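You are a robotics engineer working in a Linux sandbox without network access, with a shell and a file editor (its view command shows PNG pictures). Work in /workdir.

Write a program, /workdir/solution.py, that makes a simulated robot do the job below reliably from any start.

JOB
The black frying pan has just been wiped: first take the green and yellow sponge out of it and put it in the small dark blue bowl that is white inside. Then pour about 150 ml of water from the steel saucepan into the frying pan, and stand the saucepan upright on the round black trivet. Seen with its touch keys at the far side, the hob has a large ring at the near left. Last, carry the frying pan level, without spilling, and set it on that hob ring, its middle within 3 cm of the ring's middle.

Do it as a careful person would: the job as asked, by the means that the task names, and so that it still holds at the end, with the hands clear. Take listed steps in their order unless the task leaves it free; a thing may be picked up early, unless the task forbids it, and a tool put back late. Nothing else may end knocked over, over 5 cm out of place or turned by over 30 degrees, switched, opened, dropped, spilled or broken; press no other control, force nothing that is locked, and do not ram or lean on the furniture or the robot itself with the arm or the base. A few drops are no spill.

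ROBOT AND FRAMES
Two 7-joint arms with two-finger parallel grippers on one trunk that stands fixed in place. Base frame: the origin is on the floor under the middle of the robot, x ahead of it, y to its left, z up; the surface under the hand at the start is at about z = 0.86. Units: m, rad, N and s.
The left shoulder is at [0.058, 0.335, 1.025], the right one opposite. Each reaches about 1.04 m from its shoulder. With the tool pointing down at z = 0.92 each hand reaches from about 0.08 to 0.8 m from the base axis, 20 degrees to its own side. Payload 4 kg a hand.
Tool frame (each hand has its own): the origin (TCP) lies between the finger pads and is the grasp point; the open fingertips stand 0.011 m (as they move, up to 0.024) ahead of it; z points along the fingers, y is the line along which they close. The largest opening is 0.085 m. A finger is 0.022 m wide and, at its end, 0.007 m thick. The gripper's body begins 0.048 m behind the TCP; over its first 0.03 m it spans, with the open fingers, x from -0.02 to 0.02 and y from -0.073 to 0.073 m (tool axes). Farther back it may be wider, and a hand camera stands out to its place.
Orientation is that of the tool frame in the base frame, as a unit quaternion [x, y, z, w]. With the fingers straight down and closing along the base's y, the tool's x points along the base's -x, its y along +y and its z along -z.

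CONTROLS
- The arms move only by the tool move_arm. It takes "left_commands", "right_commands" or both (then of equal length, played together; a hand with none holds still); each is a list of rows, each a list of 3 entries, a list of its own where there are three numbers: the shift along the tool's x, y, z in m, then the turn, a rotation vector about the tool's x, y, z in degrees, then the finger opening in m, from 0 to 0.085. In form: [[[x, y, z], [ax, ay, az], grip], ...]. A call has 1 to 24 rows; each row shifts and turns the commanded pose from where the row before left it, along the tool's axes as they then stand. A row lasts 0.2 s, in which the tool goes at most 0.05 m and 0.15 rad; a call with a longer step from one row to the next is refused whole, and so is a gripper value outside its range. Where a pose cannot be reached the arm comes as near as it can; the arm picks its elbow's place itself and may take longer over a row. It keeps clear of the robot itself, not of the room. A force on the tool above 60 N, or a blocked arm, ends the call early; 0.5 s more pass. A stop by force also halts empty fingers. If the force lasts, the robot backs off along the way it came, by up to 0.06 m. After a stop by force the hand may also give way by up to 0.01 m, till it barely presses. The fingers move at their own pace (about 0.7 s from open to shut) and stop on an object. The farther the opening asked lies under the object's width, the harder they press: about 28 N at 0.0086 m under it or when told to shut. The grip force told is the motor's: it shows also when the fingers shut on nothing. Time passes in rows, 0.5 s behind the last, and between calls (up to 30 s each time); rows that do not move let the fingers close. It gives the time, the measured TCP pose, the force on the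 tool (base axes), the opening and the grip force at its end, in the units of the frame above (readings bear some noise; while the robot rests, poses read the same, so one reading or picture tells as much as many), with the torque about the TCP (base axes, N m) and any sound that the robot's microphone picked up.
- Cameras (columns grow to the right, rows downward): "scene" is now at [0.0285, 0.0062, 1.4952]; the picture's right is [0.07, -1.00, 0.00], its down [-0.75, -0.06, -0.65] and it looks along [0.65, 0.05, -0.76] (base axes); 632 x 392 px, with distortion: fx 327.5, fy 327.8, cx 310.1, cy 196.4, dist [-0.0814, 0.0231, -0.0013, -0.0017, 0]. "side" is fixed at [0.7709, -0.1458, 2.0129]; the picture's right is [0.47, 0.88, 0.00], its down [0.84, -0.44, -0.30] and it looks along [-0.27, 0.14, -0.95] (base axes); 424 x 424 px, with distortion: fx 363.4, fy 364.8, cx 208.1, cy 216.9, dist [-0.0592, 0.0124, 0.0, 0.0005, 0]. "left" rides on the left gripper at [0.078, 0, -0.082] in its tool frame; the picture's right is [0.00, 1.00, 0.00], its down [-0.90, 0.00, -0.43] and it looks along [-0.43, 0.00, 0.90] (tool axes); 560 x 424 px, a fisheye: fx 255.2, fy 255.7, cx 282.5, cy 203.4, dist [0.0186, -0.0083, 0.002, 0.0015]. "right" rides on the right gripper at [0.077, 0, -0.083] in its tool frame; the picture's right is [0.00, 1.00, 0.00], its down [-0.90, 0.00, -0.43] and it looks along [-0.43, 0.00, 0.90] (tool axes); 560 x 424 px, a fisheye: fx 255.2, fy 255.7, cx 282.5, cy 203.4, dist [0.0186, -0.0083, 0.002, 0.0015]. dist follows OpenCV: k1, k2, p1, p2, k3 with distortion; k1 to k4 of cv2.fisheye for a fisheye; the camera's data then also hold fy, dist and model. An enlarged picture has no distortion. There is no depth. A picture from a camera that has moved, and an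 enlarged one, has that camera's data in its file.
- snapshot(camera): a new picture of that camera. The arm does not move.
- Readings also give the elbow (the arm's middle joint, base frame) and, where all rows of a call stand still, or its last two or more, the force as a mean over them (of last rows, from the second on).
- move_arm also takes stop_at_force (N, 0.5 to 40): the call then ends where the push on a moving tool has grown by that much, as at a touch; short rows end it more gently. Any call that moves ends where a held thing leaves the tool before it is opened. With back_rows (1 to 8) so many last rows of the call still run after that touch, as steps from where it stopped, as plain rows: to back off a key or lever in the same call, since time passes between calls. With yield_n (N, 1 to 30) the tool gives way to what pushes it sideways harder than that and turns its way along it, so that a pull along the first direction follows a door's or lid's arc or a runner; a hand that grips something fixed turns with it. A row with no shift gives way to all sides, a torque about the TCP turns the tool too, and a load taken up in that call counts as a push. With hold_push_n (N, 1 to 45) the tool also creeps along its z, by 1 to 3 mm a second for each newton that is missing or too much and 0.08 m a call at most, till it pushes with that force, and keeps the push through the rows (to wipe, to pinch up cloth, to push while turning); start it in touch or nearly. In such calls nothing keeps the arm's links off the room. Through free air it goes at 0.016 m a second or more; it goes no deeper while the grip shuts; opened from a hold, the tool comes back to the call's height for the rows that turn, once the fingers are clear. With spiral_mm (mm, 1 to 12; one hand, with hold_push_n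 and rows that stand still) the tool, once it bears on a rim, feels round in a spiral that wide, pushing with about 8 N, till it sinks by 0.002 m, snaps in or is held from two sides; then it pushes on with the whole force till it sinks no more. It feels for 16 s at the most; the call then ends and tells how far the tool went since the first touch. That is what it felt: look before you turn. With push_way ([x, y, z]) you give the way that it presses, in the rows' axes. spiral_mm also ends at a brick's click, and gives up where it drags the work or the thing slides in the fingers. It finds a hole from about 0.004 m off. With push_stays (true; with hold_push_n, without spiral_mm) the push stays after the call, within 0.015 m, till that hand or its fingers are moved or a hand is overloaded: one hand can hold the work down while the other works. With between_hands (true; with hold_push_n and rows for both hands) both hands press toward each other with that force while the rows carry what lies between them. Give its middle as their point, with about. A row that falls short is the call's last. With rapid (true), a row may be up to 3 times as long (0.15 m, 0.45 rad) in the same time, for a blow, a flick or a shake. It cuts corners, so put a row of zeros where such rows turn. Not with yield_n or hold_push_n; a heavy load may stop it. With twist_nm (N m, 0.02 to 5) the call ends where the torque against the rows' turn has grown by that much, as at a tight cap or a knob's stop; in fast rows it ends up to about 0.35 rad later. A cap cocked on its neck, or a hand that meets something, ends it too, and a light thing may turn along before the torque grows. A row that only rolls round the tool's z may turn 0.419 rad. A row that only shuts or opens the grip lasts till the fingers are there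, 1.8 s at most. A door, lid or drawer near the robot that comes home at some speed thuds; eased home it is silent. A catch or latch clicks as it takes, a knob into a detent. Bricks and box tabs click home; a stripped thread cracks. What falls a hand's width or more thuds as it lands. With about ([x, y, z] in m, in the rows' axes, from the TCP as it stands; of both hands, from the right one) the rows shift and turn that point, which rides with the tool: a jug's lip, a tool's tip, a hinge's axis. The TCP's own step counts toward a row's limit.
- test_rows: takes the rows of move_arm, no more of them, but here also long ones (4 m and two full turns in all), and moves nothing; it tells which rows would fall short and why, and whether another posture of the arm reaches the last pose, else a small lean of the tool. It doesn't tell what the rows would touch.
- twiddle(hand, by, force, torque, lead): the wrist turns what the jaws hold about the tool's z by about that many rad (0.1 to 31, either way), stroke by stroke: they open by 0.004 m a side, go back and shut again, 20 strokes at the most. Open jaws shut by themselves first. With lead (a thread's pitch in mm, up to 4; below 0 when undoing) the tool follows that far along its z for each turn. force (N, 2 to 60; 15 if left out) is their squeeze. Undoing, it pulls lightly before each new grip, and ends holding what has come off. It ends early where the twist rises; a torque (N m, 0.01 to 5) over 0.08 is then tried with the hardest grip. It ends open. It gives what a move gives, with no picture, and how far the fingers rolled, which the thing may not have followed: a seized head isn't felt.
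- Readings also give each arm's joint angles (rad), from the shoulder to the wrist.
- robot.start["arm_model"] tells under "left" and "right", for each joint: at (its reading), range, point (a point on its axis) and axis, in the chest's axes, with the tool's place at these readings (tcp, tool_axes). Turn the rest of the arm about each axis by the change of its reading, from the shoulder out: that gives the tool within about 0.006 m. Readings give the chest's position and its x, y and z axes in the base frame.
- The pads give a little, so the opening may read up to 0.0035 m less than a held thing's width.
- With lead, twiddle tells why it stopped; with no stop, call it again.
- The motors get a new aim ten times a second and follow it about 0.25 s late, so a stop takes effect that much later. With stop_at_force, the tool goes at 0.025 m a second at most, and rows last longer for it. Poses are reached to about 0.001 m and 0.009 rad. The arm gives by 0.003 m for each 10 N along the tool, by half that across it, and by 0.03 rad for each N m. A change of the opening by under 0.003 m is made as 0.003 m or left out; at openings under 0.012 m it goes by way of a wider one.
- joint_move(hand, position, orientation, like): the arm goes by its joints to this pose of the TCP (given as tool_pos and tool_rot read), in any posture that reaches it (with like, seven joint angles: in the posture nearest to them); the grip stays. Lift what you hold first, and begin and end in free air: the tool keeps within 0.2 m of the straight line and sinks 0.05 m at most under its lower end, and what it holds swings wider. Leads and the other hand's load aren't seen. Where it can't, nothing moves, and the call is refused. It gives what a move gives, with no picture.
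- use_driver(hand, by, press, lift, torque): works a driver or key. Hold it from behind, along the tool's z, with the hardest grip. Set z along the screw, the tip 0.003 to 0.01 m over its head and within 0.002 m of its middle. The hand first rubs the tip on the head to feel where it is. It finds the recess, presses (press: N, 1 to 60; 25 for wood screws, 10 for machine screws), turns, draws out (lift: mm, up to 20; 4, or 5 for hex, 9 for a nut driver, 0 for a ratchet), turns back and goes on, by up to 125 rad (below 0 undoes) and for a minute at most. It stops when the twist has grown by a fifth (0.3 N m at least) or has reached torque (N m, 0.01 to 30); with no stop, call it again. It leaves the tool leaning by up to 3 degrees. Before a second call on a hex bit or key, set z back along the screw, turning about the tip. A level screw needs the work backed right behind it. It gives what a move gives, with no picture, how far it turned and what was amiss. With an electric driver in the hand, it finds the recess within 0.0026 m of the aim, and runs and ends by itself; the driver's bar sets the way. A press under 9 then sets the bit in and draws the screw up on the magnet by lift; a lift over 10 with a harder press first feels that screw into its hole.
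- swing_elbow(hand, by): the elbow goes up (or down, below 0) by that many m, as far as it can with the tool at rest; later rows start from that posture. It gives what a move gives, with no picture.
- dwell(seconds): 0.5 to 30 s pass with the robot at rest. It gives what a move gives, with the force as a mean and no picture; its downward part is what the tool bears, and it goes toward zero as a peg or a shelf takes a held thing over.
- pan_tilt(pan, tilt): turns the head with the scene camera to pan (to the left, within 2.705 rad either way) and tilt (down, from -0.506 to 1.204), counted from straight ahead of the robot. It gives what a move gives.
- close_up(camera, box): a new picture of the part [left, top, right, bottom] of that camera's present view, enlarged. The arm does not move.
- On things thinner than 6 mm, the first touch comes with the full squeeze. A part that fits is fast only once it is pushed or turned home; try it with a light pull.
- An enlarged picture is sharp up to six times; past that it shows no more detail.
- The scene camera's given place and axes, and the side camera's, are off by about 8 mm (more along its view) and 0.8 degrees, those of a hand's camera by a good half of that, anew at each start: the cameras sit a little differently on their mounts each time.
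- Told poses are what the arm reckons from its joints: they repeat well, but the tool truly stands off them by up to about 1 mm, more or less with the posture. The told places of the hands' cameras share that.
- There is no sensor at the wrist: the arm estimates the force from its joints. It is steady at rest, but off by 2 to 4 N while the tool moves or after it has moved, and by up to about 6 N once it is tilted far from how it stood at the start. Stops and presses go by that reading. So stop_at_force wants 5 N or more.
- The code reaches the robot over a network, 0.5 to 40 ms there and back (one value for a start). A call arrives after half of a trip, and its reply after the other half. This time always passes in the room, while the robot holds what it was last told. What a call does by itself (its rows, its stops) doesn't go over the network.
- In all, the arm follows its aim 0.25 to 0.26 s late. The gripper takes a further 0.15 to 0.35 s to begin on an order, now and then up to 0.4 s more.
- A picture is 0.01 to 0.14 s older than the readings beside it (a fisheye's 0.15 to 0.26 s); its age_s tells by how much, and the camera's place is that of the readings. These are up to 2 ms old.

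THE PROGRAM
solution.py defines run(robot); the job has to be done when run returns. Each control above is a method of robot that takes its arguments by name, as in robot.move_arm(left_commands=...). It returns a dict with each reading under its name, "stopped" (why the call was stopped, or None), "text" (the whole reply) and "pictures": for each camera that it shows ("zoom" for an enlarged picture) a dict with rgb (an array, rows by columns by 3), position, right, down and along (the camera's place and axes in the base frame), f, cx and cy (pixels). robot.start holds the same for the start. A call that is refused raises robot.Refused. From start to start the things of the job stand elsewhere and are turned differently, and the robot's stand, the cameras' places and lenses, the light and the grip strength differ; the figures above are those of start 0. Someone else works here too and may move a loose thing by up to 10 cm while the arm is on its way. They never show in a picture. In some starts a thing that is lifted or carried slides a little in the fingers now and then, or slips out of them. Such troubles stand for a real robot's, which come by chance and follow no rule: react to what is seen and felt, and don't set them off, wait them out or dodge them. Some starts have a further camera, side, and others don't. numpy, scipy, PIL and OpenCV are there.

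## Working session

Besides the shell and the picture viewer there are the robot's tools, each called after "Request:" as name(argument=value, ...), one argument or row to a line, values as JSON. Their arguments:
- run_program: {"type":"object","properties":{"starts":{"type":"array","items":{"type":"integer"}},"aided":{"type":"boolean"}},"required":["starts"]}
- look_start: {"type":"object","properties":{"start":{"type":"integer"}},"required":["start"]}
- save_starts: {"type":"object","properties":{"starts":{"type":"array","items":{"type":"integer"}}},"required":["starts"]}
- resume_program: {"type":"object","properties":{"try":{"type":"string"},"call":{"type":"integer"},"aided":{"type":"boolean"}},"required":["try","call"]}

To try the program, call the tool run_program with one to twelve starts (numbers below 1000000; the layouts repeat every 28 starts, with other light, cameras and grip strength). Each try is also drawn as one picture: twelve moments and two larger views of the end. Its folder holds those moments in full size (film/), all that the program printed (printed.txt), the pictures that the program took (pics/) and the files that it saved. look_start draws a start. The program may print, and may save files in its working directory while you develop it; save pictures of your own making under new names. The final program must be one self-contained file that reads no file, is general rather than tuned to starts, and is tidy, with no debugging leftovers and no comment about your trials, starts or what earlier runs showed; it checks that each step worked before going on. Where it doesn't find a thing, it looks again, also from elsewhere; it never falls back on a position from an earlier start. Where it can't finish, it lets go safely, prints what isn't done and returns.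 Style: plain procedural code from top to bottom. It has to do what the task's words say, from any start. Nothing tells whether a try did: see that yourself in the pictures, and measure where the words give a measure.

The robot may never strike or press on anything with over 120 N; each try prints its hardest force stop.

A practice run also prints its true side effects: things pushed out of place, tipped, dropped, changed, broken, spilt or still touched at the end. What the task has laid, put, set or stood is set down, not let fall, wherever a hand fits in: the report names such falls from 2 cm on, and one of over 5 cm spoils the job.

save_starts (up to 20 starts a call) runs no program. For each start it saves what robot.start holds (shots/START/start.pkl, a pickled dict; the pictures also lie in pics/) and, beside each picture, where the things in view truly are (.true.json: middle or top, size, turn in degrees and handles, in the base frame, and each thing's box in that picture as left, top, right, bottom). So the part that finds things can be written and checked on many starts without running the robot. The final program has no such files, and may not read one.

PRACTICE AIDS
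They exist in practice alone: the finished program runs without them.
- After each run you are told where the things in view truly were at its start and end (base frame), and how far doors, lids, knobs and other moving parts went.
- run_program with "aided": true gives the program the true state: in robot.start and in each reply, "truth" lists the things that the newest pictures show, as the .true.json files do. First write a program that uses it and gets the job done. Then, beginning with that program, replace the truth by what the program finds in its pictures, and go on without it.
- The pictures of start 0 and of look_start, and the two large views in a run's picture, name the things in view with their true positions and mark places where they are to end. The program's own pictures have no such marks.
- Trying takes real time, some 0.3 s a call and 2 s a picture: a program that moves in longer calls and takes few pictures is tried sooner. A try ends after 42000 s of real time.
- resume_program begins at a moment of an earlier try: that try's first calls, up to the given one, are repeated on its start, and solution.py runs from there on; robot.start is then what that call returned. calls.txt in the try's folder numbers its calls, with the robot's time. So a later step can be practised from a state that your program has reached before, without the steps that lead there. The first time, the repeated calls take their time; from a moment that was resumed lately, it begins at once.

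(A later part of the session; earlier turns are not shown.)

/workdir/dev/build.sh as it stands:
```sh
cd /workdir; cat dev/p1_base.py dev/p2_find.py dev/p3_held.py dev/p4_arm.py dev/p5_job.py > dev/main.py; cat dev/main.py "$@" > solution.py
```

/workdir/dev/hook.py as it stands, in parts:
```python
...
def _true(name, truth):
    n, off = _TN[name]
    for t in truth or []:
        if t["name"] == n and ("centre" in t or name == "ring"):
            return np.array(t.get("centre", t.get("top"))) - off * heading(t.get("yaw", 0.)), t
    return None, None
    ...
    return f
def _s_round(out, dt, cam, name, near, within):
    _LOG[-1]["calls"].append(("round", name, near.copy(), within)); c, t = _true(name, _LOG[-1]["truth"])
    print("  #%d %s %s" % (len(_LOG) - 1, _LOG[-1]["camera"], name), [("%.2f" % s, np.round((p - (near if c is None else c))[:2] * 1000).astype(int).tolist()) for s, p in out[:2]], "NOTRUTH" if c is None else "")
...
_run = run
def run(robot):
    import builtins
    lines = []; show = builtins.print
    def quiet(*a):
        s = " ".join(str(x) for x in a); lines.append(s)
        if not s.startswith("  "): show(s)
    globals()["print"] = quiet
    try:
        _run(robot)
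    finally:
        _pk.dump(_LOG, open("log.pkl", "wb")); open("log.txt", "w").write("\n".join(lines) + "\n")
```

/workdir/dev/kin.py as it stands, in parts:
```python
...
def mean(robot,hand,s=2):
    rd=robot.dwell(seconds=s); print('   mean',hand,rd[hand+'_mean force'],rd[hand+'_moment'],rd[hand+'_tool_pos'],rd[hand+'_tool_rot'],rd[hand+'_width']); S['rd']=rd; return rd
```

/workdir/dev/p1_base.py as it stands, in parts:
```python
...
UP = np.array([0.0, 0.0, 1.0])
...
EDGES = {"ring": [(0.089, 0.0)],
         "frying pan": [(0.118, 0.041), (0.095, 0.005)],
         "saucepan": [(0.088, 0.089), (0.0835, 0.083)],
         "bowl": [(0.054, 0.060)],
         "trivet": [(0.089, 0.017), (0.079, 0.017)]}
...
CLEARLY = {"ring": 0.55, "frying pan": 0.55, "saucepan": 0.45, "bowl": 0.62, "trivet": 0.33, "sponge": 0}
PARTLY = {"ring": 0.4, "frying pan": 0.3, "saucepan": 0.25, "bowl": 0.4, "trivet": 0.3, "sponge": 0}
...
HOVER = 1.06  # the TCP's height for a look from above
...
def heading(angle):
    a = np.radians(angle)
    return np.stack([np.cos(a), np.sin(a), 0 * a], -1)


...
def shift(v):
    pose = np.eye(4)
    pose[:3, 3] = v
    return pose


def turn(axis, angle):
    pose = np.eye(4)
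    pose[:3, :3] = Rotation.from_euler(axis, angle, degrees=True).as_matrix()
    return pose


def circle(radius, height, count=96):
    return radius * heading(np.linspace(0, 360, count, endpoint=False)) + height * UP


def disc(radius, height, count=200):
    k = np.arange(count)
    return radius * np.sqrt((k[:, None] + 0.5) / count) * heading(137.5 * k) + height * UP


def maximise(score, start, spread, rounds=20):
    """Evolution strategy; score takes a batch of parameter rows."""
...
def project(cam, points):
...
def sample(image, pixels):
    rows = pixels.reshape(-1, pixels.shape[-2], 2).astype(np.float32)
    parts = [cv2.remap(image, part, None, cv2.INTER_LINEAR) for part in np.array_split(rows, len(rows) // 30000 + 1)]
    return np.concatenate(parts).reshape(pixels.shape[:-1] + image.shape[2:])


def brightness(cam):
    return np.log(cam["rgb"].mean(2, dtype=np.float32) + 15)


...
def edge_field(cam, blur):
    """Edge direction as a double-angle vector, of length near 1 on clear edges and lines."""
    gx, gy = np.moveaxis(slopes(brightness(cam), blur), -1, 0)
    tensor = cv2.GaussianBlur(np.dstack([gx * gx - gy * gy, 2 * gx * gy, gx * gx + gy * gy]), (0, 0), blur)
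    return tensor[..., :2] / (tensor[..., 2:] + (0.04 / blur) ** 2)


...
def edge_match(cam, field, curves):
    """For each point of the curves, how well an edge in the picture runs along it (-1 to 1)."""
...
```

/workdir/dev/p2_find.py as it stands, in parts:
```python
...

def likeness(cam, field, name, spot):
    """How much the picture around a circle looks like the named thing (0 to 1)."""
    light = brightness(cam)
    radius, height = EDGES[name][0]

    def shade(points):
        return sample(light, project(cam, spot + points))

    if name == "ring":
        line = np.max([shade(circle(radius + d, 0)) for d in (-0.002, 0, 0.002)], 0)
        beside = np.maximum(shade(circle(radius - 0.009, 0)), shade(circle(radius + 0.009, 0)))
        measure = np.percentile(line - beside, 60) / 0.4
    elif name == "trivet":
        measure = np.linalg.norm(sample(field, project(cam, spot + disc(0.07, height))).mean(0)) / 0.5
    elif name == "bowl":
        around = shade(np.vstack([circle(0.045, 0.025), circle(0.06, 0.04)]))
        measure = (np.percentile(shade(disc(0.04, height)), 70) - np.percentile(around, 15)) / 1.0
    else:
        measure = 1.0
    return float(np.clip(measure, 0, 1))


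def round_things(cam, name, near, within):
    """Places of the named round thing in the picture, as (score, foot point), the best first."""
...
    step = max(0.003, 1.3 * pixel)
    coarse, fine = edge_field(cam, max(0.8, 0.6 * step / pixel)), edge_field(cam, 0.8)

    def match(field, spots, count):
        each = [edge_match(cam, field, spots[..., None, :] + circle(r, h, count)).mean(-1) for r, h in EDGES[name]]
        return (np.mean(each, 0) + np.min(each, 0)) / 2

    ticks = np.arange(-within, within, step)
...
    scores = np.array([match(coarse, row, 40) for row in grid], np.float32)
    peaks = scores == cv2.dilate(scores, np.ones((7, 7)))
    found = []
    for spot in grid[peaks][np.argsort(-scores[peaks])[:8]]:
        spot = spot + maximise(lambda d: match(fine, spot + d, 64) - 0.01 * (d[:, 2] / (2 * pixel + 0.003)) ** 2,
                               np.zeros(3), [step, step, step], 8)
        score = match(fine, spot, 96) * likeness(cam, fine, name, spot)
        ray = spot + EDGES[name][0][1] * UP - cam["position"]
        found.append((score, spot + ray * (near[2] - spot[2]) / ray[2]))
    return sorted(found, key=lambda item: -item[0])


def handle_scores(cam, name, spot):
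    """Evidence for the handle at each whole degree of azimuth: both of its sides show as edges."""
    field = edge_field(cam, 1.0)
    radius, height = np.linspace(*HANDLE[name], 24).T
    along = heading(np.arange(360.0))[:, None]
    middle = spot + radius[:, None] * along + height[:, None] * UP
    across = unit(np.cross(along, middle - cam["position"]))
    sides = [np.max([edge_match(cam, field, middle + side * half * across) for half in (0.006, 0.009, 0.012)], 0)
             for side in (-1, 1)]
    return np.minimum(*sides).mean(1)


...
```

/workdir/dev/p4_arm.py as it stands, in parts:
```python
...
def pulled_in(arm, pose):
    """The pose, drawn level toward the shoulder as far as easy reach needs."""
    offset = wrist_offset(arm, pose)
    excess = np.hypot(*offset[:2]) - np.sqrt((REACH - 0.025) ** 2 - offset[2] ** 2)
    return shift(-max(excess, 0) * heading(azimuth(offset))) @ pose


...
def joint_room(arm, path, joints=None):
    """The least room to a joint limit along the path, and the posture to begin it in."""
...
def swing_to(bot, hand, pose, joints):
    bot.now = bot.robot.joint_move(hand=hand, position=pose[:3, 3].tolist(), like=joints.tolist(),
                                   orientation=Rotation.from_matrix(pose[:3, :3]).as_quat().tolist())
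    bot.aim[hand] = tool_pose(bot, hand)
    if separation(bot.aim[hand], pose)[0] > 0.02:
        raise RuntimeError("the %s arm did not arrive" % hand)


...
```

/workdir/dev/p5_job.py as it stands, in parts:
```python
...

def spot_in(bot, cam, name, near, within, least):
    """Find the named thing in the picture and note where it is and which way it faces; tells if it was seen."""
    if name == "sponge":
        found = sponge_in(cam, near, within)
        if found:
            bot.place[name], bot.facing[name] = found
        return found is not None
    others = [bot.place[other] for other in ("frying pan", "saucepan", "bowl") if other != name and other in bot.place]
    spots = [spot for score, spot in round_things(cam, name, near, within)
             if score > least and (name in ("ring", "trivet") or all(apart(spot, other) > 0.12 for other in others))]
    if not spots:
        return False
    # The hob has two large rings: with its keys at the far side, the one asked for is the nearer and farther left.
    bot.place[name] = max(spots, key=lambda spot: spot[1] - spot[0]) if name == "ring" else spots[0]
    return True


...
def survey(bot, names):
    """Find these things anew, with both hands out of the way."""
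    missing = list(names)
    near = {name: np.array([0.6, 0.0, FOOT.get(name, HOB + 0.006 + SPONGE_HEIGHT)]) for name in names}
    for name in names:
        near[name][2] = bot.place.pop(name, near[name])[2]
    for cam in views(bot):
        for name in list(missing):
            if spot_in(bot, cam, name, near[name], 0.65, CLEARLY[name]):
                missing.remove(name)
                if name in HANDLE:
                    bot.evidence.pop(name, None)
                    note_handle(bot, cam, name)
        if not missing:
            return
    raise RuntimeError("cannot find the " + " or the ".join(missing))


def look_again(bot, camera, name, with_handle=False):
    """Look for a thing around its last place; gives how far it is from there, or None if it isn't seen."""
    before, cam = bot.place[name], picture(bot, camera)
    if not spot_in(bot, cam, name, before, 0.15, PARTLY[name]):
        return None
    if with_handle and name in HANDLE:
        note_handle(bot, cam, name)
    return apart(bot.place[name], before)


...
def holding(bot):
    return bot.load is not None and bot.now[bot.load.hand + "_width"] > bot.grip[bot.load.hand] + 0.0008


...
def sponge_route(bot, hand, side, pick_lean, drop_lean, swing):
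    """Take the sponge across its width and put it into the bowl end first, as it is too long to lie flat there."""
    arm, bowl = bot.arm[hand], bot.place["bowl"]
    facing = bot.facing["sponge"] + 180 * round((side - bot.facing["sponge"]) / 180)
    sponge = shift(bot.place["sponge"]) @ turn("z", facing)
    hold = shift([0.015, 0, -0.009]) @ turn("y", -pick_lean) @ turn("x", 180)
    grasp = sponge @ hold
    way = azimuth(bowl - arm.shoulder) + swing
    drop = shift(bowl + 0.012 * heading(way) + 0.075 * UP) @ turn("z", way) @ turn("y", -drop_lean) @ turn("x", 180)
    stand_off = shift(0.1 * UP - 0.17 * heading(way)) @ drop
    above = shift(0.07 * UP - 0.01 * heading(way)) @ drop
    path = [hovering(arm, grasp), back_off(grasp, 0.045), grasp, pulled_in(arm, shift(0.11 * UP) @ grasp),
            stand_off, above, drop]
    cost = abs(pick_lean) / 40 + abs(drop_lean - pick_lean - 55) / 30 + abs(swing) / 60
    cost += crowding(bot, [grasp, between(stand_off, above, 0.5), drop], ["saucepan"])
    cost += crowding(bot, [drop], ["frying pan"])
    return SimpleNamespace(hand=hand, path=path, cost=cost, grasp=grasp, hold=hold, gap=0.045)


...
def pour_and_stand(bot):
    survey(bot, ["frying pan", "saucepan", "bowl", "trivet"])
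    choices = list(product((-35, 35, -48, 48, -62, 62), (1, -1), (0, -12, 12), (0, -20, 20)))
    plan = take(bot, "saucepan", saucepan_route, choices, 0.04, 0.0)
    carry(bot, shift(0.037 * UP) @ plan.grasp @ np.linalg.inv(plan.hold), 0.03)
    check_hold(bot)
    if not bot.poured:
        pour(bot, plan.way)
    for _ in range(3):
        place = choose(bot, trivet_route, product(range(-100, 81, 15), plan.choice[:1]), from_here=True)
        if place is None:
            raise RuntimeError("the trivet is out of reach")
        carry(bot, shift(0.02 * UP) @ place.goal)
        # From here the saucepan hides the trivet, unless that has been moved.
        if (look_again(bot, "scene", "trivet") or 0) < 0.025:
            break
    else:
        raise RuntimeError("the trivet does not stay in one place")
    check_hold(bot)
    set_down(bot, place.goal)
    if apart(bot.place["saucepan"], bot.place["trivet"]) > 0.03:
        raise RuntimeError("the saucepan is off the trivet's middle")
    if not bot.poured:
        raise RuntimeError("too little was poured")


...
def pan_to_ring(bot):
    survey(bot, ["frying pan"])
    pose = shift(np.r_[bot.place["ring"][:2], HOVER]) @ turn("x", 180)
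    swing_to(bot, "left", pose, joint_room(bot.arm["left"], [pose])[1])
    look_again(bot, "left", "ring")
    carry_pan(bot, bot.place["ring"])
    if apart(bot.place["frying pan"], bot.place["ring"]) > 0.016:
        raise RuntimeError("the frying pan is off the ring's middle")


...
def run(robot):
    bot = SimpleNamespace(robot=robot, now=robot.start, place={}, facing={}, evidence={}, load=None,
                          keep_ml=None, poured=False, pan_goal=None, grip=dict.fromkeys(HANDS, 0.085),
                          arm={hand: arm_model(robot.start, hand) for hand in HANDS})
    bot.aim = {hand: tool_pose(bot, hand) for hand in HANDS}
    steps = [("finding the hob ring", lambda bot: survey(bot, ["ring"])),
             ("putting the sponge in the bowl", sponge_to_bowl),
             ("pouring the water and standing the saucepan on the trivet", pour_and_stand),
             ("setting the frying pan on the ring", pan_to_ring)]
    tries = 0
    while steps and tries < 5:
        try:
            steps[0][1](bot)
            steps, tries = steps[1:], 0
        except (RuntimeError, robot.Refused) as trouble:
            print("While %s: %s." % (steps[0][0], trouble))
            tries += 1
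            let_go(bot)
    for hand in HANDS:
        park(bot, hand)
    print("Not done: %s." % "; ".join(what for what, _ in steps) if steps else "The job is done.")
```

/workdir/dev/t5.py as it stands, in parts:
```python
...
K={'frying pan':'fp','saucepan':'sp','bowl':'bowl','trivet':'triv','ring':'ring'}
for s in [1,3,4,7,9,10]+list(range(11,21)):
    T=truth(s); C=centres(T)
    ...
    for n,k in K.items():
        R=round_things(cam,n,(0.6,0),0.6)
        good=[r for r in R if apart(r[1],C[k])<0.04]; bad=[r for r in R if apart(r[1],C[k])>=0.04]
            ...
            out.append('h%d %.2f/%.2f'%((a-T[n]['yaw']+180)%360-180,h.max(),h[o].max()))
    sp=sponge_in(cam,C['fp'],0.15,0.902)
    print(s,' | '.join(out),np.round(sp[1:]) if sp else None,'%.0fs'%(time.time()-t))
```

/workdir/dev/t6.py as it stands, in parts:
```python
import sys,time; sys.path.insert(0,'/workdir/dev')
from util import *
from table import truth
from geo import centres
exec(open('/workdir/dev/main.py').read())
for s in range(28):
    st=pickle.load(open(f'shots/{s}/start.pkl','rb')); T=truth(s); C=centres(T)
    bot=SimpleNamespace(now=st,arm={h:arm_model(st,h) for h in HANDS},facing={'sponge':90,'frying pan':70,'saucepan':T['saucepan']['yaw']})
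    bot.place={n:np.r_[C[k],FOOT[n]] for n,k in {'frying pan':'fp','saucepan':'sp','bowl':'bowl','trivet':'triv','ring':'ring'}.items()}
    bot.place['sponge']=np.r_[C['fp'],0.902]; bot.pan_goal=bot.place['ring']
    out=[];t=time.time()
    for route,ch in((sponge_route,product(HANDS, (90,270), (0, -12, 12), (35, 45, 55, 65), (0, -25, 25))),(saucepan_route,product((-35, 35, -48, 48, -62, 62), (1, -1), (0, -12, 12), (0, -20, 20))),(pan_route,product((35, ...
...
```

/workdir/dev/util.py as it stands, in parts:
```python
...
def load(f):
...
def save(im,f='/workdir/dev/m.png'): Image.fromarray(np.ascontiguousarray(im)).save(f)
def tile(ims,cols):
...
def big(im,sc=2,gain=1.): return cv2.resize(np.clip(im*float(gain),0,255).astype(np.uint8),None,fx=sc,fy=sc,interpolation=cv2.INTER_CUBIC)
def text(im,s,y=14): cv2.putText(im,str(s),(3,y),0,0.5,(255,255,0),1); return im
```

```bash
cd /workdir; python3 - <<'E'
import re
def sub(f,a,b):
    s=open(f).read(); assert a in s,(f,a); open(f,'w').write(s.replace(a,b))
f='dev/p2_find.py'
s=open(f).read(); a=s.index('def likeness'); b=s.index('def handle_scores')
s=s[:a]+'''def likeness(cam, field, name, spot):
    """How much the picture in and around a circle looks like the named thing (0 to 1)."""
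    light = brightness(cam)
    radius, height = EDGES[name][0]

    def shade(points):
        return sample(light, project(cam, spot + points))

    inside = disc(0.78 * radius, height)
    bars = np.linalg.norm(sample(field, project(cam, spot + inside)).mean(0))
    if name == "ring":  # a thin bright line
        line = np.max([shade(circle(radius + d, 0)) for d in (-0.002, 0, 0.002)], 0)
        beside = np.maximum(shade(circle(radius - 0.009, 0)), shade(circle(radius + 0.009, 0)))
        measure = np.percentile(line - beside, 60) / 0.4
    elif name == "trivet":  # parallel bars
        measure = bars / 0.5
    elif name == "bowl":  # white inside, dark outside
        measure = np.percentile(shade(inside), 70) - np.percentile(shade(circle(0.047, 0.025)), 15)
    elif name == "saucepan":  # plain grey, like the counter
        measure = min((0.8 - abs(np.median(shade(inside)) - np.median(light))) / 0.45, 1.4 - 1.6 * bars)
    else:
        measure = 1.0
    return float(np.clip(measure, 0, 1))


def round_things(cam, name, near, within, by_looks):
    """Places of the named round thing around the foot point near, as (score, foot point), the best first."""
    pixel = np.linalg.norm(near + EDGES[name][0][1] * UP - cam["position"]) / cam["f"]
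    step = max(0.003, 1.3 * pixel)
    coarse, fine = edge_field(cam, 0.6 * step / pixel), edge_field(cam, max(0.8, 0.001 / pixel))

    def match(field, spots, count):
        each = [edge_match(cam, field, spots[..., None, :] + circle(r, h, count)).mean(-1) for r, h in EDGES[name]]
        return (np.mean(each, 0) + np.min(each, 0)) / 2

    ticks = np.arange(-within, within, step)
    grid = near + np.dstack(np.meshgrid(ticks, ticks, [0]))
    scores = np.array([match(coarse, row, 40) for row in grid], np.float32)
    peaks = scores == cv2.dilate(scores, np.ones((7, 7)))
    found = []
    for spot in grid[peaks][np.argsort(-scores[peaks])[:12]]:
        spot = spot + maximise(lambda d: match(fine, spot + d, 64) - 0.02 * (d[:, 2] / (2 * pixel + 0.003)) ** 2,
                               np.zeros(3), [step, step, step], 8)
        score = match(fine, spot, 96) * (likeness(cam, fine, name, spot) if by_looks else 1)
        found.append((score, np.r_[spot[:2], near[2]]))
    return sorted(found, key=lambda item: -item[0])


'''+s[b:]
open(f,'w').write(s)
sub('dev/p1_base.py','"bowl": [(0.054, 0.060)]','"bowl": [(0.0545, 0.060)]')
f='dev/p5_job.py'
sub(f,'def spot_in(bot, cam, name, near, within, least):','def spot_in(bot, cam, name, near, within, least, by_looks):')
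sub(f,'round_things(cam, name, near, within)','round_things(cam, name, near, within, by_looks)')
sub(f,'0.65, CLEARLY[name])','0.65, CLEARLY[name], True)')
sub(f,'0.15, PARTLY[name])','0.15, PARTLY[name], camera == "scene")')
sub(f,'''    return bot.load is not None and bot.now[bot.load.hand + "_width"] > bot.grip[bot.load.hand] + 0.0008''','''    hand = bot.load and bot.load.hand
    return hand and bot.now[hand + "_width"] > 0.001 and bot.now[hand + "_grasp_force"] > 1.5''')
sub(f,'''    stand_off = shift(0.1 * UP - 0.17 * heading(way)) @ drop
''','''    stand_off = shift(bowl - 0.15 * heading(way) + 0.18 * UP) @ turn("z", way) @ turn("y", -32) @ turn("x", 180)
    stand_off = pulled_in(arm, stand_off)
''')
sub(f,'''    survey(bot, ["frying pan", "saucepan", "bowl", "trivet"])''','''    survey(bot, ["frying pan", "saucepan", "trivet"])''')
sub(f,'''    survey(bot, ["frying pan"])
    pose = shift(np.r_[bot.place["ring"][:2], HOVER]) @ turn("x", 180)
    swing_to(bot, "left", pose, joint_room(bot.arm["left"], [pose])[1])
    look_again(bot, "left", "ring")
''','''    if "ring" in bot.place:
        survey(bot, ["frying pan"])
    else:
        survey(bot, ["frying pan", "ring"])
        pose = shift(np.r_[bot.place["ring"][:2], HOVER]) @ turn("x", 180)
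        swing_to(bot, "left", pose, joint_room(bot.arm["left"], [pose])[1])
        look_again(bot, "left", "ring")
''')
sub(f,'''    steps = [("finding the hob ring", lambda bot: survey(bot, ["ring"])),
             ("putting''','''    steps = [("putting''')
f='dev/hook.py'
sub(f,'def _s_round(out, dt, cam, name, near, within):','def _s_round(out, dt, cam, name, near, within, by_looks):')
sub(f,'near.copy(), within)); c, t = _true(name,','near.copy(), within, by_looks)); c, t = _true(name,')
sub(f,'''        _run(robot)''','''        _run(robot)
    except Exception:
        import traceback; quiet(traceback.format_exc())''')
E
sh dev/build.sh dev/hook.py; sed -i "s/R=round_things(cam,n,(0.6,0),0.6)/R=[r for r in round_things(cam,n,np.array([0.6,0,FOOT[n]]),0.65,True) if n!='saucepan' or apart(r[1],C['fp'])>0.12]/; s/sponge_in(cam,C\['fp'\],0.15,0.902)/sponge_in(cam,np.array([0.6,0,0.902]),0.65)/; s/range(11,21)/(11,12,14,17,19,23,24,25)/; s/; print.*//" dev/t5.py; python3 dev/t5.py; python3 dev/t6.py | cut -c1-40 | paste - - - -
```

```text
1 fp 0.56/0.45 [-3  0] | h-1 0.47/0.38 | sp 0.64/0.38 [-6  8] | h3 0.58/0.42 | bowl 0.88/0.51 [-24  -1] | triv 0.60/0.24 [-5 11] | ring 0.94/0.02 [ 8 -3] [90.] 6s
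3 fp 0.77/0.36 [-6 13] | h45 0.40/0.30 | sp 0.72/0.39 [-1 21] | h-1 0.80/0.10 | bowl 0.93/0.53 [-21  22] | triv 0.61/0.21 [-10  17] | ring 0.90/0.06 [-10   9] [90.] 6s
4 fp 0.73/0.40 [  7 -12] | h43 0.41/0.36 | sp 0.73/0.36 [  3 -11] | h-2 0.67/0.29 | bowl 0.75/0.52 [  4 -19] | triv 0.41/0.20 [-3  3] | ring 0.89/0.04 [11 -6] [92.] 5s
7 fp 0.63/0.38 [ 9 -2] | h66 0.46/0.40 | sp 0.77/0.24 [10 -1] | h-2 0.71/0.32 | bowl 0.86/0.48 [6 1] | triv 0.52/0.20 [-1  6] | ring 0.87/0.13 [7 0] [87.] 5s
9 fp 0.75/0.42 [21 -9] | h58 0.53/0.38 | sp 0.75/0.43 [21 -8] | h0 0.69/0.20 | bowl 0.82/0.48 [ 35 -11] | triv 0.44/0.26 [13  0] | ring 0.91/0.08 [21 -4] [90.] 5s
10 fp 0.58/0.42 [ 20 -14] | h65 0.52/0.43 | sp 0.59/0.43 [ 20 -13] | h1 0.83/0.50 | bowl 0.79/0.50 [ 30 -18] | triv 0.57/0.20 [2 0] | ring 0.88/0.02 [16 -4] [93.] 5s
11 fp 0.83/0.43 [-11  12] | h0 0.74/0.38 | sp 0.64/0.43 [-10  15] | h-6 0.42/0.30 | bowl 0.00/0.50  | triv 0.58/0.24 [-18  23] | ring 0.95/0.05 [-11  13] [90.] 7s
12 fp 0.80/0.47 [-3  8] | h-1 0.82/0.53 | sp 0.78/0.46 [ 0 11] | h-2 0.71/0.46 | bowl 0.80/0.52 [-3 12] | triv 0.56/0.22 [-7 19] | ring 0.94/0.05 [1 6] [90.] 6s
14 fp 0.78/0.51 [16  3] | h-2 0.93/0.39 | sp 0.66/0.41 [8 2] | h-1 0.74/0.26 | bowl 0.92/0.56 [21 -1] | triv 0.56/0.36 [-1 11] | ring 0.93/0.17 [16 12] [90.] 4s
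17 fp 0.77/0.45 [12  7] | h-60 0.65/0.57 | sp 0.65/0.43 [16  3] | h0 0.62/0.51 | bowl 0.87/0.54 [25  2] | triv 0.56/0.23 [4 7] | ring 0.94/0.21 [10 10] [92.] 6s
19 fp 0.81/0.48 [-8 11] | h-3 0.51/0.40 | sp 0.50/0.44 [-5 11] | h-2 0.68/0.23 | bowl 0.92/0.50 [-12  13] | triv 0.55/0.21 [-13  19] | ring 0.95/0.05 [-10  12] [90.] 7s
23 fp 0.76/0.50 [11 -4] | h-1 0.75/0.48 | sp 0.59/0.43 [11 -6] | h2 0.37/0.36 | bowl 0.67/0.60 [ 24 -15] | triv 0.45/0.24 [ 0 -7] | ring 0.93/0.10 [ 6 -2] [90.] 6s
24 fp 0.84/0.44 [9 3] | h66 0.50/0.48 | sp 0.46/0.46 [24  4] | h8 0.28/0.28 | bowl 0.74/0.50 [13  6] | triv 0.57/0.41 [ 1 10] | ring 0.93/0.16 [8 2] [90.] 7s
25 fp 0.74/0.48 [-5  4] | h0 0.56/0.32 | sp 0.64/0.43 [4 7] | h-2 0.68/0.48 | bowl 0.90/0.59 [-13   7] | triv 0.58/0.32 [-6 11] | ring 0.94/0.03 [0 1] [90.] 6s
0 ('left', 270, 12, 65, 0) c0.4 r0.53 (-	1 ('left', 270, 12, 65, 0) c0.4 r0.53 (3	2 ('right', 270, -12, 45, 0) c0.4 r0.46 	3 ('right', 90, 12, 65, 0) c0.4 r0.61 (3
4 ('right', 270, -12, 45, 0) c0.4 r0.62 	5 ('right', 90, 12, 65, 0) c0.4 r0.61 (-	6 ('right', 90, 12, 65, 0) c0.4 r0.44 (-	7 ('right', 270, 0, 55, 0) c0.0 r0.27 (-
8 ('right', 90, 12, 65, 0) c0.4 r0.61 (3	9 ('right', 270, -12, 45, 0) c0.4 r0.47 	10 ('right', 270, 0, 55, 0) c0.0 r0.29 (	11 ('right', 270, -12, 45, 0) c0.4 r0.47
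12 ('right', 270, -12, 45, 0) c0.4 r0.59	13 ('left', 270, 12, 65, 0) c0.4 r0.49 (	14 ('right', 90, 12, 65, 0) c0.4 r0.50 (	15 ('left', 270, 12, 65, 0) c0.4 r0.49 (
16 ('left', 270, 12, 65, 0) c0.4 r0.49 (	17 ('right', 270, -12, 45, 0) c0.4 r0.47	18 ('left', 270, 12, 65, 0) c0.4 r0.63 (	19 ('left', 270, 12, 65, 0) c0.4 r0.49 (
20 ('left', 270, 12, 65, 0) c0.4 r0.53 (	21 ('right', 90, 12, 65, 0) c0.4 r0.49 (	22 ('right', 90, 12, 65, 0) c0.4 r0.43 (	23 ('left', 270, 12, 65, 0) c0.4 r0.53 (
24 ('right', 270, 0, 55, 0) c0.0 r0.31 (	25 ('left', 90, -12, 45, 0) c0.4 r0.54 (	26 ('right', 270, -12, 45, 0) c0.4 r0.47	27 ('right', 90, 0, 55, 0) c0.0 r0.30 (-
```

Request:
run_program(
  starts=[32,29],
  aided=true,
)

```text
start 32: the program ran to its end; ended at 177 s after 71 calls; force stops 0; side effects: saucepan is still touched; picture: runs/015_start32/film.png
truly, at the start (base frame, m): sponge middle [0.546, -0.025, 0.886]; navy flowered bowl middle [0.797, -0.381, 0.89], turned -135.0 degrees; saucepan middle [0.54, -0.403, 0.909], turned -90.0 degrees; frying pan middle [0.571, 0.045, 0.903], turned 70.0 degrees; trivet top [0.254, -0.3, 0.878], turned 177.0 degrees; hob back right ring top [0.348, 0.27, 0.866], turned 90.0 degrees; trivet middle [0.254, -0.3, 0.869], turned 177.0 degrees; meat pie middle [0.398, -0.572, 0.881], turned 90.0 degrees
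truly, at the end (base frame, m): sponge middle [0.81, -0.381, 0.915]; navy flowered bowl middle [0.797, -0.381, 0.89], turned -135.0 degrees; saucepan middle [0.537, -0.389, 0.909], turned -88.0 degrees; frying pan middle [0.571, 0.045, 0.903], turned 70.0 degrees; trivet top [0.254, -0.3, 0.878], turned 177.0 degrees; hob back right ring top [0.348, 0.27, 0.866], turned 90.0 degrees; meat pie middle [0.398, -0.572, 0.881], turned 90.0 degrees; trivet middle [0.254, -0.3, 0.869], turned 177.0 degrees; fork middle [0.7, -0.715, 0.866], turned 90.0 degrees; pastry brush middle [0.23, -0.717, 0.869], turned 90.0 degrees; meat pie middle [0.397, -0.792, 0.881], turned 90.0 degrees; hob power key middle [0.714, -0.008, 0.866], slid to -0.0 (shut 0.0, open 0.002)
truly, parts that move: hob minus key slides from 0 (shut) to 2 (open) mm: -0 at the start, -0 to -0 on the way, -0 at the end; hob one zone key slides from 0 (shut) to 2 (open) mm: -0 at the start, -0 to -0 on the way, -0 at the end; hob two zone key slides from 0 (shut) to 2 (open) mm: -0 at the start, -0 to -0 on the way, -0 at the end; hob three zone key slides from 0 (shut) to 2 (open) mm: -0 at the start, -0 to -0 on the way, -0 at the end; hob four zone key slides from 0 (shut) to 2 (open) mm: -0 at the start, -0 to -0 on the way, -0 at the end; hob power key slides from 0 (shut) to 2 (open) mm: -0 at the start, -0 to -0 on the way, -0 at the end; hob plus key slides from 0 (shut) to 2 (open) mm: -0 at the start, -0 to -0 on the way, -0 at the end
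While pouring the water and standing the saucepan on the trivet: cannot see the water in the saucepan.
While pouring the water and standing the saucepan on the trivet: the arm fell short.
Traceback (most recent call last):
  File "solution.py", line 896, in run
    steps[0][1](bot)
    ~~~~~~~~~~~^^^^^
  File "solution.py", line 826, in pour_and_stand
    pour(bot, plan.way)
    ~~~~^^^^^^^^^^^^^^^
  File "solution.py", line 782, in pour
    carry(bot, beside)
    ~~~~~^^^^^^^^^^^^^
  File "solution.py", line 620, in carry
    move(bot, load.hand, goal, speed, load.hold)
    ~~~~^^^^^^^^^^^^^^^^^^^^^^^^^^^^^^^^^^^^^^^^
  File "solution.py", line 471, in move
    raise RuntimeError(stopped)
RuntimeError: the arm fell short

During handling of the above exception, another exception occurred:

Traceback (most recent call last):
  File "solution.py", line 964, in run
    _run(robot)
    ~~~~^^^^^^^
  File "solution.py", line 901, in run
    let_go(bot)
    ~~~~~~^^^^^
  File "solution.py", line 666, in let_go
    move(bot, load.hand, pose @ np.linalg.inv(load.hold), 0.08, load.hold)
    ~~~~^^^^^^^^^^^^^^^^^^^^^^^^^^^^^^^^^^^^^^^^^^^^^^^^^^^^^^^^^^^^^^^^^^
  File "solution.py", line 471, in move
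    raise RuntimeError(stopped)
RuntimeError: the arm fell short

start 29: the program ran to its end; ended at 388 s after 169 calls; force stops 0; side effects: none; picture: runs/015_start29/film.png
truly, at the start (base frame, m): sponge middle [0.596, 0.075, 0.886]; navy flowered bowl middle [0.952, -0.038, 0.89], turned -144.0 degrees; saucepan middle [0.77, -0.329, 0.909], turned 18.0 degrees; frying pan middle [0.621, 0.145, 0.903], turned 70.0 degrees; trivet top [0.326, -0.199, 0.878], turned 13.0 degrees; hob back right ring top [0.398, 0.37, 0.866], turned 90.0 degrees; trivet middle [0.326, -0.199, 0.869], turned 13.0 degrees; meat pie middle [0.448, -0.472, 0.881], turned 90.0 degrees; hob plus key middle [0.764, 0.172, 0.866], slid to -0.0 (shut 0.0, open 0.002); hob minus key middle [0.764, 0.132, 0.866], slid to -0.0 (shut 0.0, open 0.002); hob one zone key middle [0.764, 0.232, 0.866], slid to -0.0 (shut 0.0, open 0.002)
truly, at the end (base frame, m): sponge middle [0.966, -0.038, 0.914]; navy flowered bowl middle [0.958, -0.035, 0.89], turned -133.0 degrees; saucepan middle [0.772, -0.326, 0.909], turned 22.0 degrees; frying pan middle [0.601, 0.156, 0.903], turned 79.0 degrees; trivet top [0.326, -0.199, 0.878], turned 13.0 degrees; hob back right ring top [0.398, 0.37, 0.866], turned 90.0 degrees; meat pie middle [0.447, -0.692, 0.881], turned 90.0 degrees; pastry brush middle [0.28, -0.617, 0.869], turned 90.0 degrees; flour bag middle [0.527, -0.921, 0.946], turned 134.0 degrees; meat pie middle [0.448, -0.472, 0.881], turned 90.0 degrees; dough ball middle [0.488, -1.033, 0.884]
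truly, parts that move: hob plus key slides from 0 (shut) to 2 (open) mm: -0 at the start, -0 to -0 on the way, -0 at the end; hob minus key slides from 0 (shut) to 2 (open) mm: -0 at the start, -0 to -0 on the way, -0 at the end; hob one zone key slides from 0 (shut) to 2 (open) mm: -0 at the start, -0 to -0 on the way, -0 at the end; hob two zone key slides from 0 (shut) to 2 (open) mm: -0 at the start, -0 to -0 on the way, -0 at the end; hob four zone key slides from 0 (shut) to 2 (open) mm: -0 at the start, -0 to -0 on the way, -0 at the end; hob power key slides from 0 (shut) to 2 (open) mm: -0 at the start, -0 to -0 on the way, -0 at the end; hob three zone key slides from 0 (shut) to 2 (open) mm: -0 at the start, -0 to -0 on the way, -0 at the end
While pouring the water and standing the saucepan on the trivet: cannot see the water in the saucepan.
While pouring the water and standing the saucepan on the trivet: cannot see the water in the saucepan.
While pouring the water and standing the saucepan on the trivet: cannot see the water in the saucepan.
While pouring the water and standing the saucepan on the trivet: cannot see the water in the saucepan.
While pouring the water and standing the saucepan on the trivet: the saucepan does not stay in one place.
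Not done: pouring the water and standing the saucepan on the trivet; setting the frying pan on the ring.
```

```bash
cd /workdir; cat runs/015_start32/log.txt | cut -c1-150 | head -90
```

```text
  #0 scene frying pan [('0.75', [8, -4]), ('0.42', [32, -41])] 
     handle 72.0 70.0
  #0 scene saucepan [('0.88', [-45, 294]), ('0.75', [9, 1])] 
     handle 269.0 -90.0
  #0 scene bowl [('0.74', [10, -4]), ('0.46', [-244, 359])] 
  #0 scene sponge (array([ 0., -3.]), 92)
  plan sponge_route (('right', 272.29061007499695, -12, 45, 0), 0.37, [0.4, 0.6, -0.0, 1.1, -0.2, 1.4, -1.9]) 0.1s
  #1 right sponge (array([ 3., -4.]), 90)
  plan sponge_route (('right', 272.29061007499695, -12, 45, 0), 0.37, [0.4, 0.6, 0.0, 1.1, -0.2, 1.4, -2.0]) 0.0s
  #2 right sponge (array([ 2., -8.]), 90)
  feel t 31.1 False left 1.1 mm [-1.0, 0.0, -2.9] None
  grip 0.048 0.0501 5.8 [0.424, 0.679, 0.0, 1.41, -0.225, 0.981, -1.88]
  #3 right bowl [('0.70', [0, 1]), ('0.28', [109, 98])] 
  #4 right bowl [('0.52', [-6, 5]), ('0.29', [126, 90])] 
  feel t 49.8 False left 1.4 mm [0.1, 0.6, 2.3] None
  grip 0.072 0.0728 0.1 [-0.105, 0.726, -0.059, 1.477, 0.236, 0.164, -0.215]
  #5 right bowl [('0.84', [2, 1]), ('0.27', [132, 101])] 
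  #7 scene frying pan [('0.74', [8, -4]), ('0.39', [23, 245])] 
     handle 73.0 70.0
  #7 scene saucepan [('0.75', [9, 1]), ('0.64', [-45, 294])] 
     handle 269.0 -90.0
  #7 scene trivet [('0.48', [-340, -293]), ('0.23', [-138, -286])] NOTRUTH
  plan saucepan_route ((35, -1, 0, 0), 0.0, [-0.1, 0.6, 0.0, 1.0, -0.0, 1.5, -2.4]) 0.2s
  #8 right saucepan [('0.56', [1, -6]), ('0.35', [-18, 174])] 
     handle 271.0 -90.0
  plan saucepan_route ((35, -1, 0, 0), 0.0, [-0.1, 0.5, 0.0, 1.1, -0.0, 1.5, -2.4]) 0.0s
  #9 right saucepan [('0.58', [0, -4]), ('0.27', [-38, 0])] 
  feel t 76.5 False left 0.7 mm [-0.8, 0.9, -1.0] None
  grip 0.0 0.0039 27.4 [-0.11, 0.639, 0.031, 1.342, -0.038, 1.182, -2.377]
  #10 held saucepan score 0.51 change 8.6 mm 0.1 deg tilt 0.1 true 3 w 0.0036
  #11 right frying pan [('0.57', [2, 2]), ('0.21', [-25, 35])] 
  #12 held saucepan score 0.44 change 5.5 mm 0.9 deg tilt 0.9 true 3 w 0.0036
  #13 held saucepan score 0.55 change 3.2 mm 1.9 deg tilt 26.5 true 27 w 0.0036
     t 101 water 384 score 0.33 tilt 26.5 brim 43.8
  #14 held saucepan score 0.59 change 1.7 mm 0.3 deg tilt 37.1 true 37 w 0.0036
     t 108 water 397 score 0.28 tilt 36.8 brim 43.2
  #15 held saucepan score 0.59 change 1.2 mm 1.0 deg tilt 37.8 true 37 w 0.0036
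     t 112 water 397 score 0.27 tilt 36.8 brim 43.2
  #16 held saucepan score 0.59 change 1.9 mm 0.3 deg tilt 37.0 true 37 w 0.0036
     t 115 water 396 score 0.27 tilt 36.8 brim 43.2
While pouring the water and standing the saucepan on the trivet: cannot see the water in the saucepan.
  feel t 137.3 True left 10.9 mm [-1.6, 1.5, -10.0] stopped in row 9 (right hand): the force on the tool changed by as much as was asked; the commande
  grip 0.04 0.04 0.1 [-0.106, 0.623, 0.03, 1.335, -0.021, 1.185, -2.375]
  #17 scene frying pan [('0.74', [8, -4]), ('0.39', [23, 246])] 
     handle 72.0 70.0
  #17 scene saucepan [('0.77', [9, 1]), ('0.64', [-49, 302])] 
     handle 270.0 -88.0
  #17 scene trivet [('0.49', [-340, -293]), ('0.24', [-97, -312])] NOTRUTH
  plan saucepan_route ((-35, 1, 0, 0), 0.0, [-0.2, 0.3, -0.0, 1.4, 0.0, 1.4, -0.5]) 0.2s
  #18 right saucepan [('0.55', [3, -1]), ('0.44', [-8, 180])] 
     handle 271.0 -88.0
  plan saucepan_route ((-35, 1, 0, 0), 0.0, [-0.2, 0.3, -0.0, 1.4, 0.0, 1.4, -0.4]) 0.0s
  #19 right saucepan [('0.50', [2, -1]), ('0.30', [-85, -179])] 
  feel t 162.7 False left 1.0 mm [0.5, -0.8, 1.7] None
  grip 0.0 0.0039 28.2 [-0.204, 0.435, -0.045, 1.71, -0.007, 0.984, -0.412]
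  #20 held saucepan score 0.31 change 14.7 mm 9.3 deg tilt 9.3 true 0 w 0.0073
While pouring the water and standing the saucepan on the trivet: the arm fell short.
Traceback (most recent call last):
  File "solution.py", line 896, in run
    steps[0][1](bot)
    ~~~~~~~~~~~^^^^^
  File "solution.py", line 826, in pour_and_stand
    pour(bot, plan.way)
    ~~~~^^^^^^^^^^^^^^^
  File "solution.py", line 782, in pour
    carry(bot, beside)
    ~~~~~^^^^^^^^^^^^^
  File "solution.py", line 620, in carry
    move(bot, load.hand, goal, speed, load.hold)
    ~~~~^^^^^^^^^^^^^^^^^^^^^^^^^^^^^^^^^^^^^^^^
  File "solution.py", line 471, in move
    raise RuntimeError(stopped)
RuntimeError: the arm fell short

During handling of the above exception, another exception occurred:

Traceback (most recent call last):
  File "solution.py", line 964, in run
    _run(robot)
    ~~~~^^^^^^^
  File "solution.py", line 901, in run
    let_go(bot)
    ~~~~~~^^^^^
  File "solution.py", line 666, in let_go
    move(bot, load.hand, pose @ np.linalg.inv(load.hold), 0.08, load.hold)
    ~~~~^^^^^^^^^^^^^^^^^^^^^^^^^^^^^^^^^^^^^^^^^^^^^^^^^^^^^^^^^^^^^^^^^^
  File "solution.py", line 471, in move
    raise RuntimeError(stopped)
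RuntimeError: the arm fell short
```

```bash
cd /workdir; tail -8 runs/015_start32/calls.txt | cut -c1-200; cat > dev/t8.py <<'E'
import sys; sys.path.insert(0,'/workdir/dev')
from util import *
L=pickle.load(open('runs/015_start32/log.pkl','rb'))
for i in (19,20): print({k:v for k,v in L[i]['now'].items() if k.startswith('right') or k in('stopped','time_s')}); print([t for t in L[i]['truth'] if t['name']=='saucepan'])
ims=[text(big(L[i]['cam']['rgb'],1,1.6),i) for i in (10,13,14,18,19,20)]
for i in (13,14,10):
    a=np.log(L[i]['cam']['rgb'].astype(np.float32)+8); ch=cv2.GaussianBlur(a@np.float32([-1,.5,.5]),(0,0),1.2)
    ims.append(np.clip((ch-np.median(ch))*1200+128,0,255).astype(np.uint8))
save(tile(ims,3))
E
python3 dev/t8.py; grep -v "^  #.* scene\|handle" runs/015_start29/log.txt | cut -c1-140 | sed -n 8,42p
```

```text
64 159.4 s move_arm
65 159.4 s snapshot
66 162.7 s move_arm
67 164.6 s move_arm
68 167.3 s move_arm
69 167.3 s snapshot
70 172.3 s move_arm
71 177.0 s move_arm
{'stopped': None, 'time_s': 159.4, 'right_tool_pos': [0.4996, -0.3989, 0.9773], 'right_tool_rot': [0.956, -0.292, 0.001, -0.003], 'right_wrist_force': [-0.7, -0.6, 0.3], 'right_moment': [0.08, -0.22, 0.07], 'right_width': 0.04, 'right_grasp_force': 0.1, 'right_joint angles': [-0.19, 0.384, -0.038, 1.607, 0.009, 1.148, -0.442], 'right_elbow': [0.213, -0.3652, 1.4152], "right joints allow a turn about the tool's z of": [3.665, -4.538]}
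[{'name': 'saucepan', 'centre': [0.547, -0.411, 0.909], 'size': [0.344, 0.178, 0.097], 'yaw': -88.0, 'tilt': 0, 'foot_top_z': [0.86, 0.957], 'handles': [[0.551, -0.52, 0.945]]}]
{'stopped': None, 'time_s': 167.3, 'right_tool_pos': [0.5007, -0.4005, 0.969], 'right_tool_rot': [0.955, -0.297, 0.007, -0.004], 'right_wrist_force': [-0.3, -3.1, -3.5], 'right_moment': [0.22, -0.14, -0.18], 'right_width': 0.0073, 'right_grasp_force': 31.2, 'right_joint angles': [-0.187, 0.387, -0.03, 1.63, 0.007, 1.11, -0.445], 'right_elbow': [0.215, -0.365, 1.4139], "right joints allow a turn about the tool's z of": [3.665, -4.538]}
[{'name': 'saucepan', 'centre': [0.542, -0.411, 0.909], 'size': [0.344, 0.178, 0.097], 'yaw': -91.0, 'tilt': 0, 'foot_top_z': [0.86, 0.957], 'handles': [[0.54, -0.52, 0.945]]}]
  #4 left bowl [('0.35', [65, 0]), ('0.33', [17, 20])] 
  feel t 47.7 False left 1.0 mm [3.8, -3.0, -0.7] None
  grip 0.072 0.072 0.0 [0.398, 1.234, 0.073, 0.654, -0.305, 0.119, 0.251]
  #5 left bowl [('0.73', [9, 4]), ('0.25', [27, -13])] 
  plan saucepan_route ((35, -1, -12, 20), 0.65, [0.2, 0.8, 0.0, 0.6, 0.1, 1.6, -0.8]) 0.3s
  #8 right saucepan [('0.47', [1, -5]), ('0.29', [-158, -111])] 
  plan saucepan_route ((35, -1, -12, 20), 0.65, [0.1, 0.8, 0.0, 0.6, 0.1, 1.6, -0.7]) 0.0s
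  #9 right saucepan [('0.39', [1, -6]), ('0.37', [-148, -111])] 
  feel t 72.2 False left 0.9 mm [0.1, 0.1, 0.2] None
  grip 0.0 0.0048 24.0 [0.145, 0.901, 0.04, 0.848, 0.138, 1.258, -0.805]
  #10 held saucepan score 0.42 change 13.5 mm 8.0 deg tilt 8.0 true 3 w 0.004
  #11 right frying pan [('0.54', [-1, -3]), ('0.19', [42, 48])] 
  #12 held saucepan score 0.45 change 4.4 mm 4.6 deg tilt 4.6 true 10 w 0.004
  #13 held saucepan score 0.45 change 8.4 mm 6.2 deg tilt 22.3 true 37 w 0.0048
     t 99 water 164 score 0.08 tilt 22.3 brim 58.8
  #14 held saucepan score 0.47 change 3.9 mm 1.0 deg tilt 21.4 true 37 w 0.0048
     t 103 water 157 score 0.10 tilt 22.3 brim 59.4
  #15 held saucepan score 0.47 change 6.6 mm 1.1 deg tilt 21.7 true 37 w 0.0048
     t 106 water 234 score 0.08 tilt 21.7 brim 53.0
While pouring the water and standing the saucepan on the trivet: cannot see the water in the saucepan.
  feel t 125.9 True left 18.5 mm [-2.1, -1.0, -7.1] stopped in row 8 (right hand): the force on the tool changed by as much as was asked; th
  grip 0.04 0.04 0.0 [0.155, 0.901, 0.065, 0.791, 0.127, 1.33, -0.799]
  plan saucepan_route ((35, -1, -12, 20), 0.65, [0.2, 0.8, 0.0, 0.6, 0.1, 1.6, -0.8]) 0.2s
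  #17 right saucepan [('0.49', [0, -4]), ('0.35', [-158, -94])] 
  plan saucepan_route ((35, -1, -12, 20), 0.65, [0.1, 0.8, 0.0, 0.6, 0.1, 1.6, -0.7]) 0.0s
  #18 right saucepan [('0.39', [0, -6]), ('0.38', [-149, -111])] 
  feel t 150.2 False left 0.8 mm [0.6, 1.5, -1.0] None
  grip 0.0 0.0044 23.0 [0.145, 0.897, 0.051, 0.852, 0.124, 1.26, -0.796]
  #19 held saucepan score 0.43 change 13.2 mm 8.3 deg tilt 8.3 true 3 w 0.004
  #20 right frying pan [('0.56', [-2, -4]), ('0.22', [48, 35])] 
  #21 held saucepan score 0.47 change 5.1 mm 5.1 deg tilt 5.1 true 10 w 0.004
  #22 held saucepan score 0.45 change 21.6 mm 11.1 deg tilt 33.3 true 35 w 0.004
     t 177 water 543 score 0.11 tilt 33.3 brim 37.0
  #23 held saucepan score 0.53 change 11.1 mm 4.8 deg tilt 33.9 true 35 w 0.004
     t 180 water 457 score 0.27 tilt 33.9 brim 40.4
```

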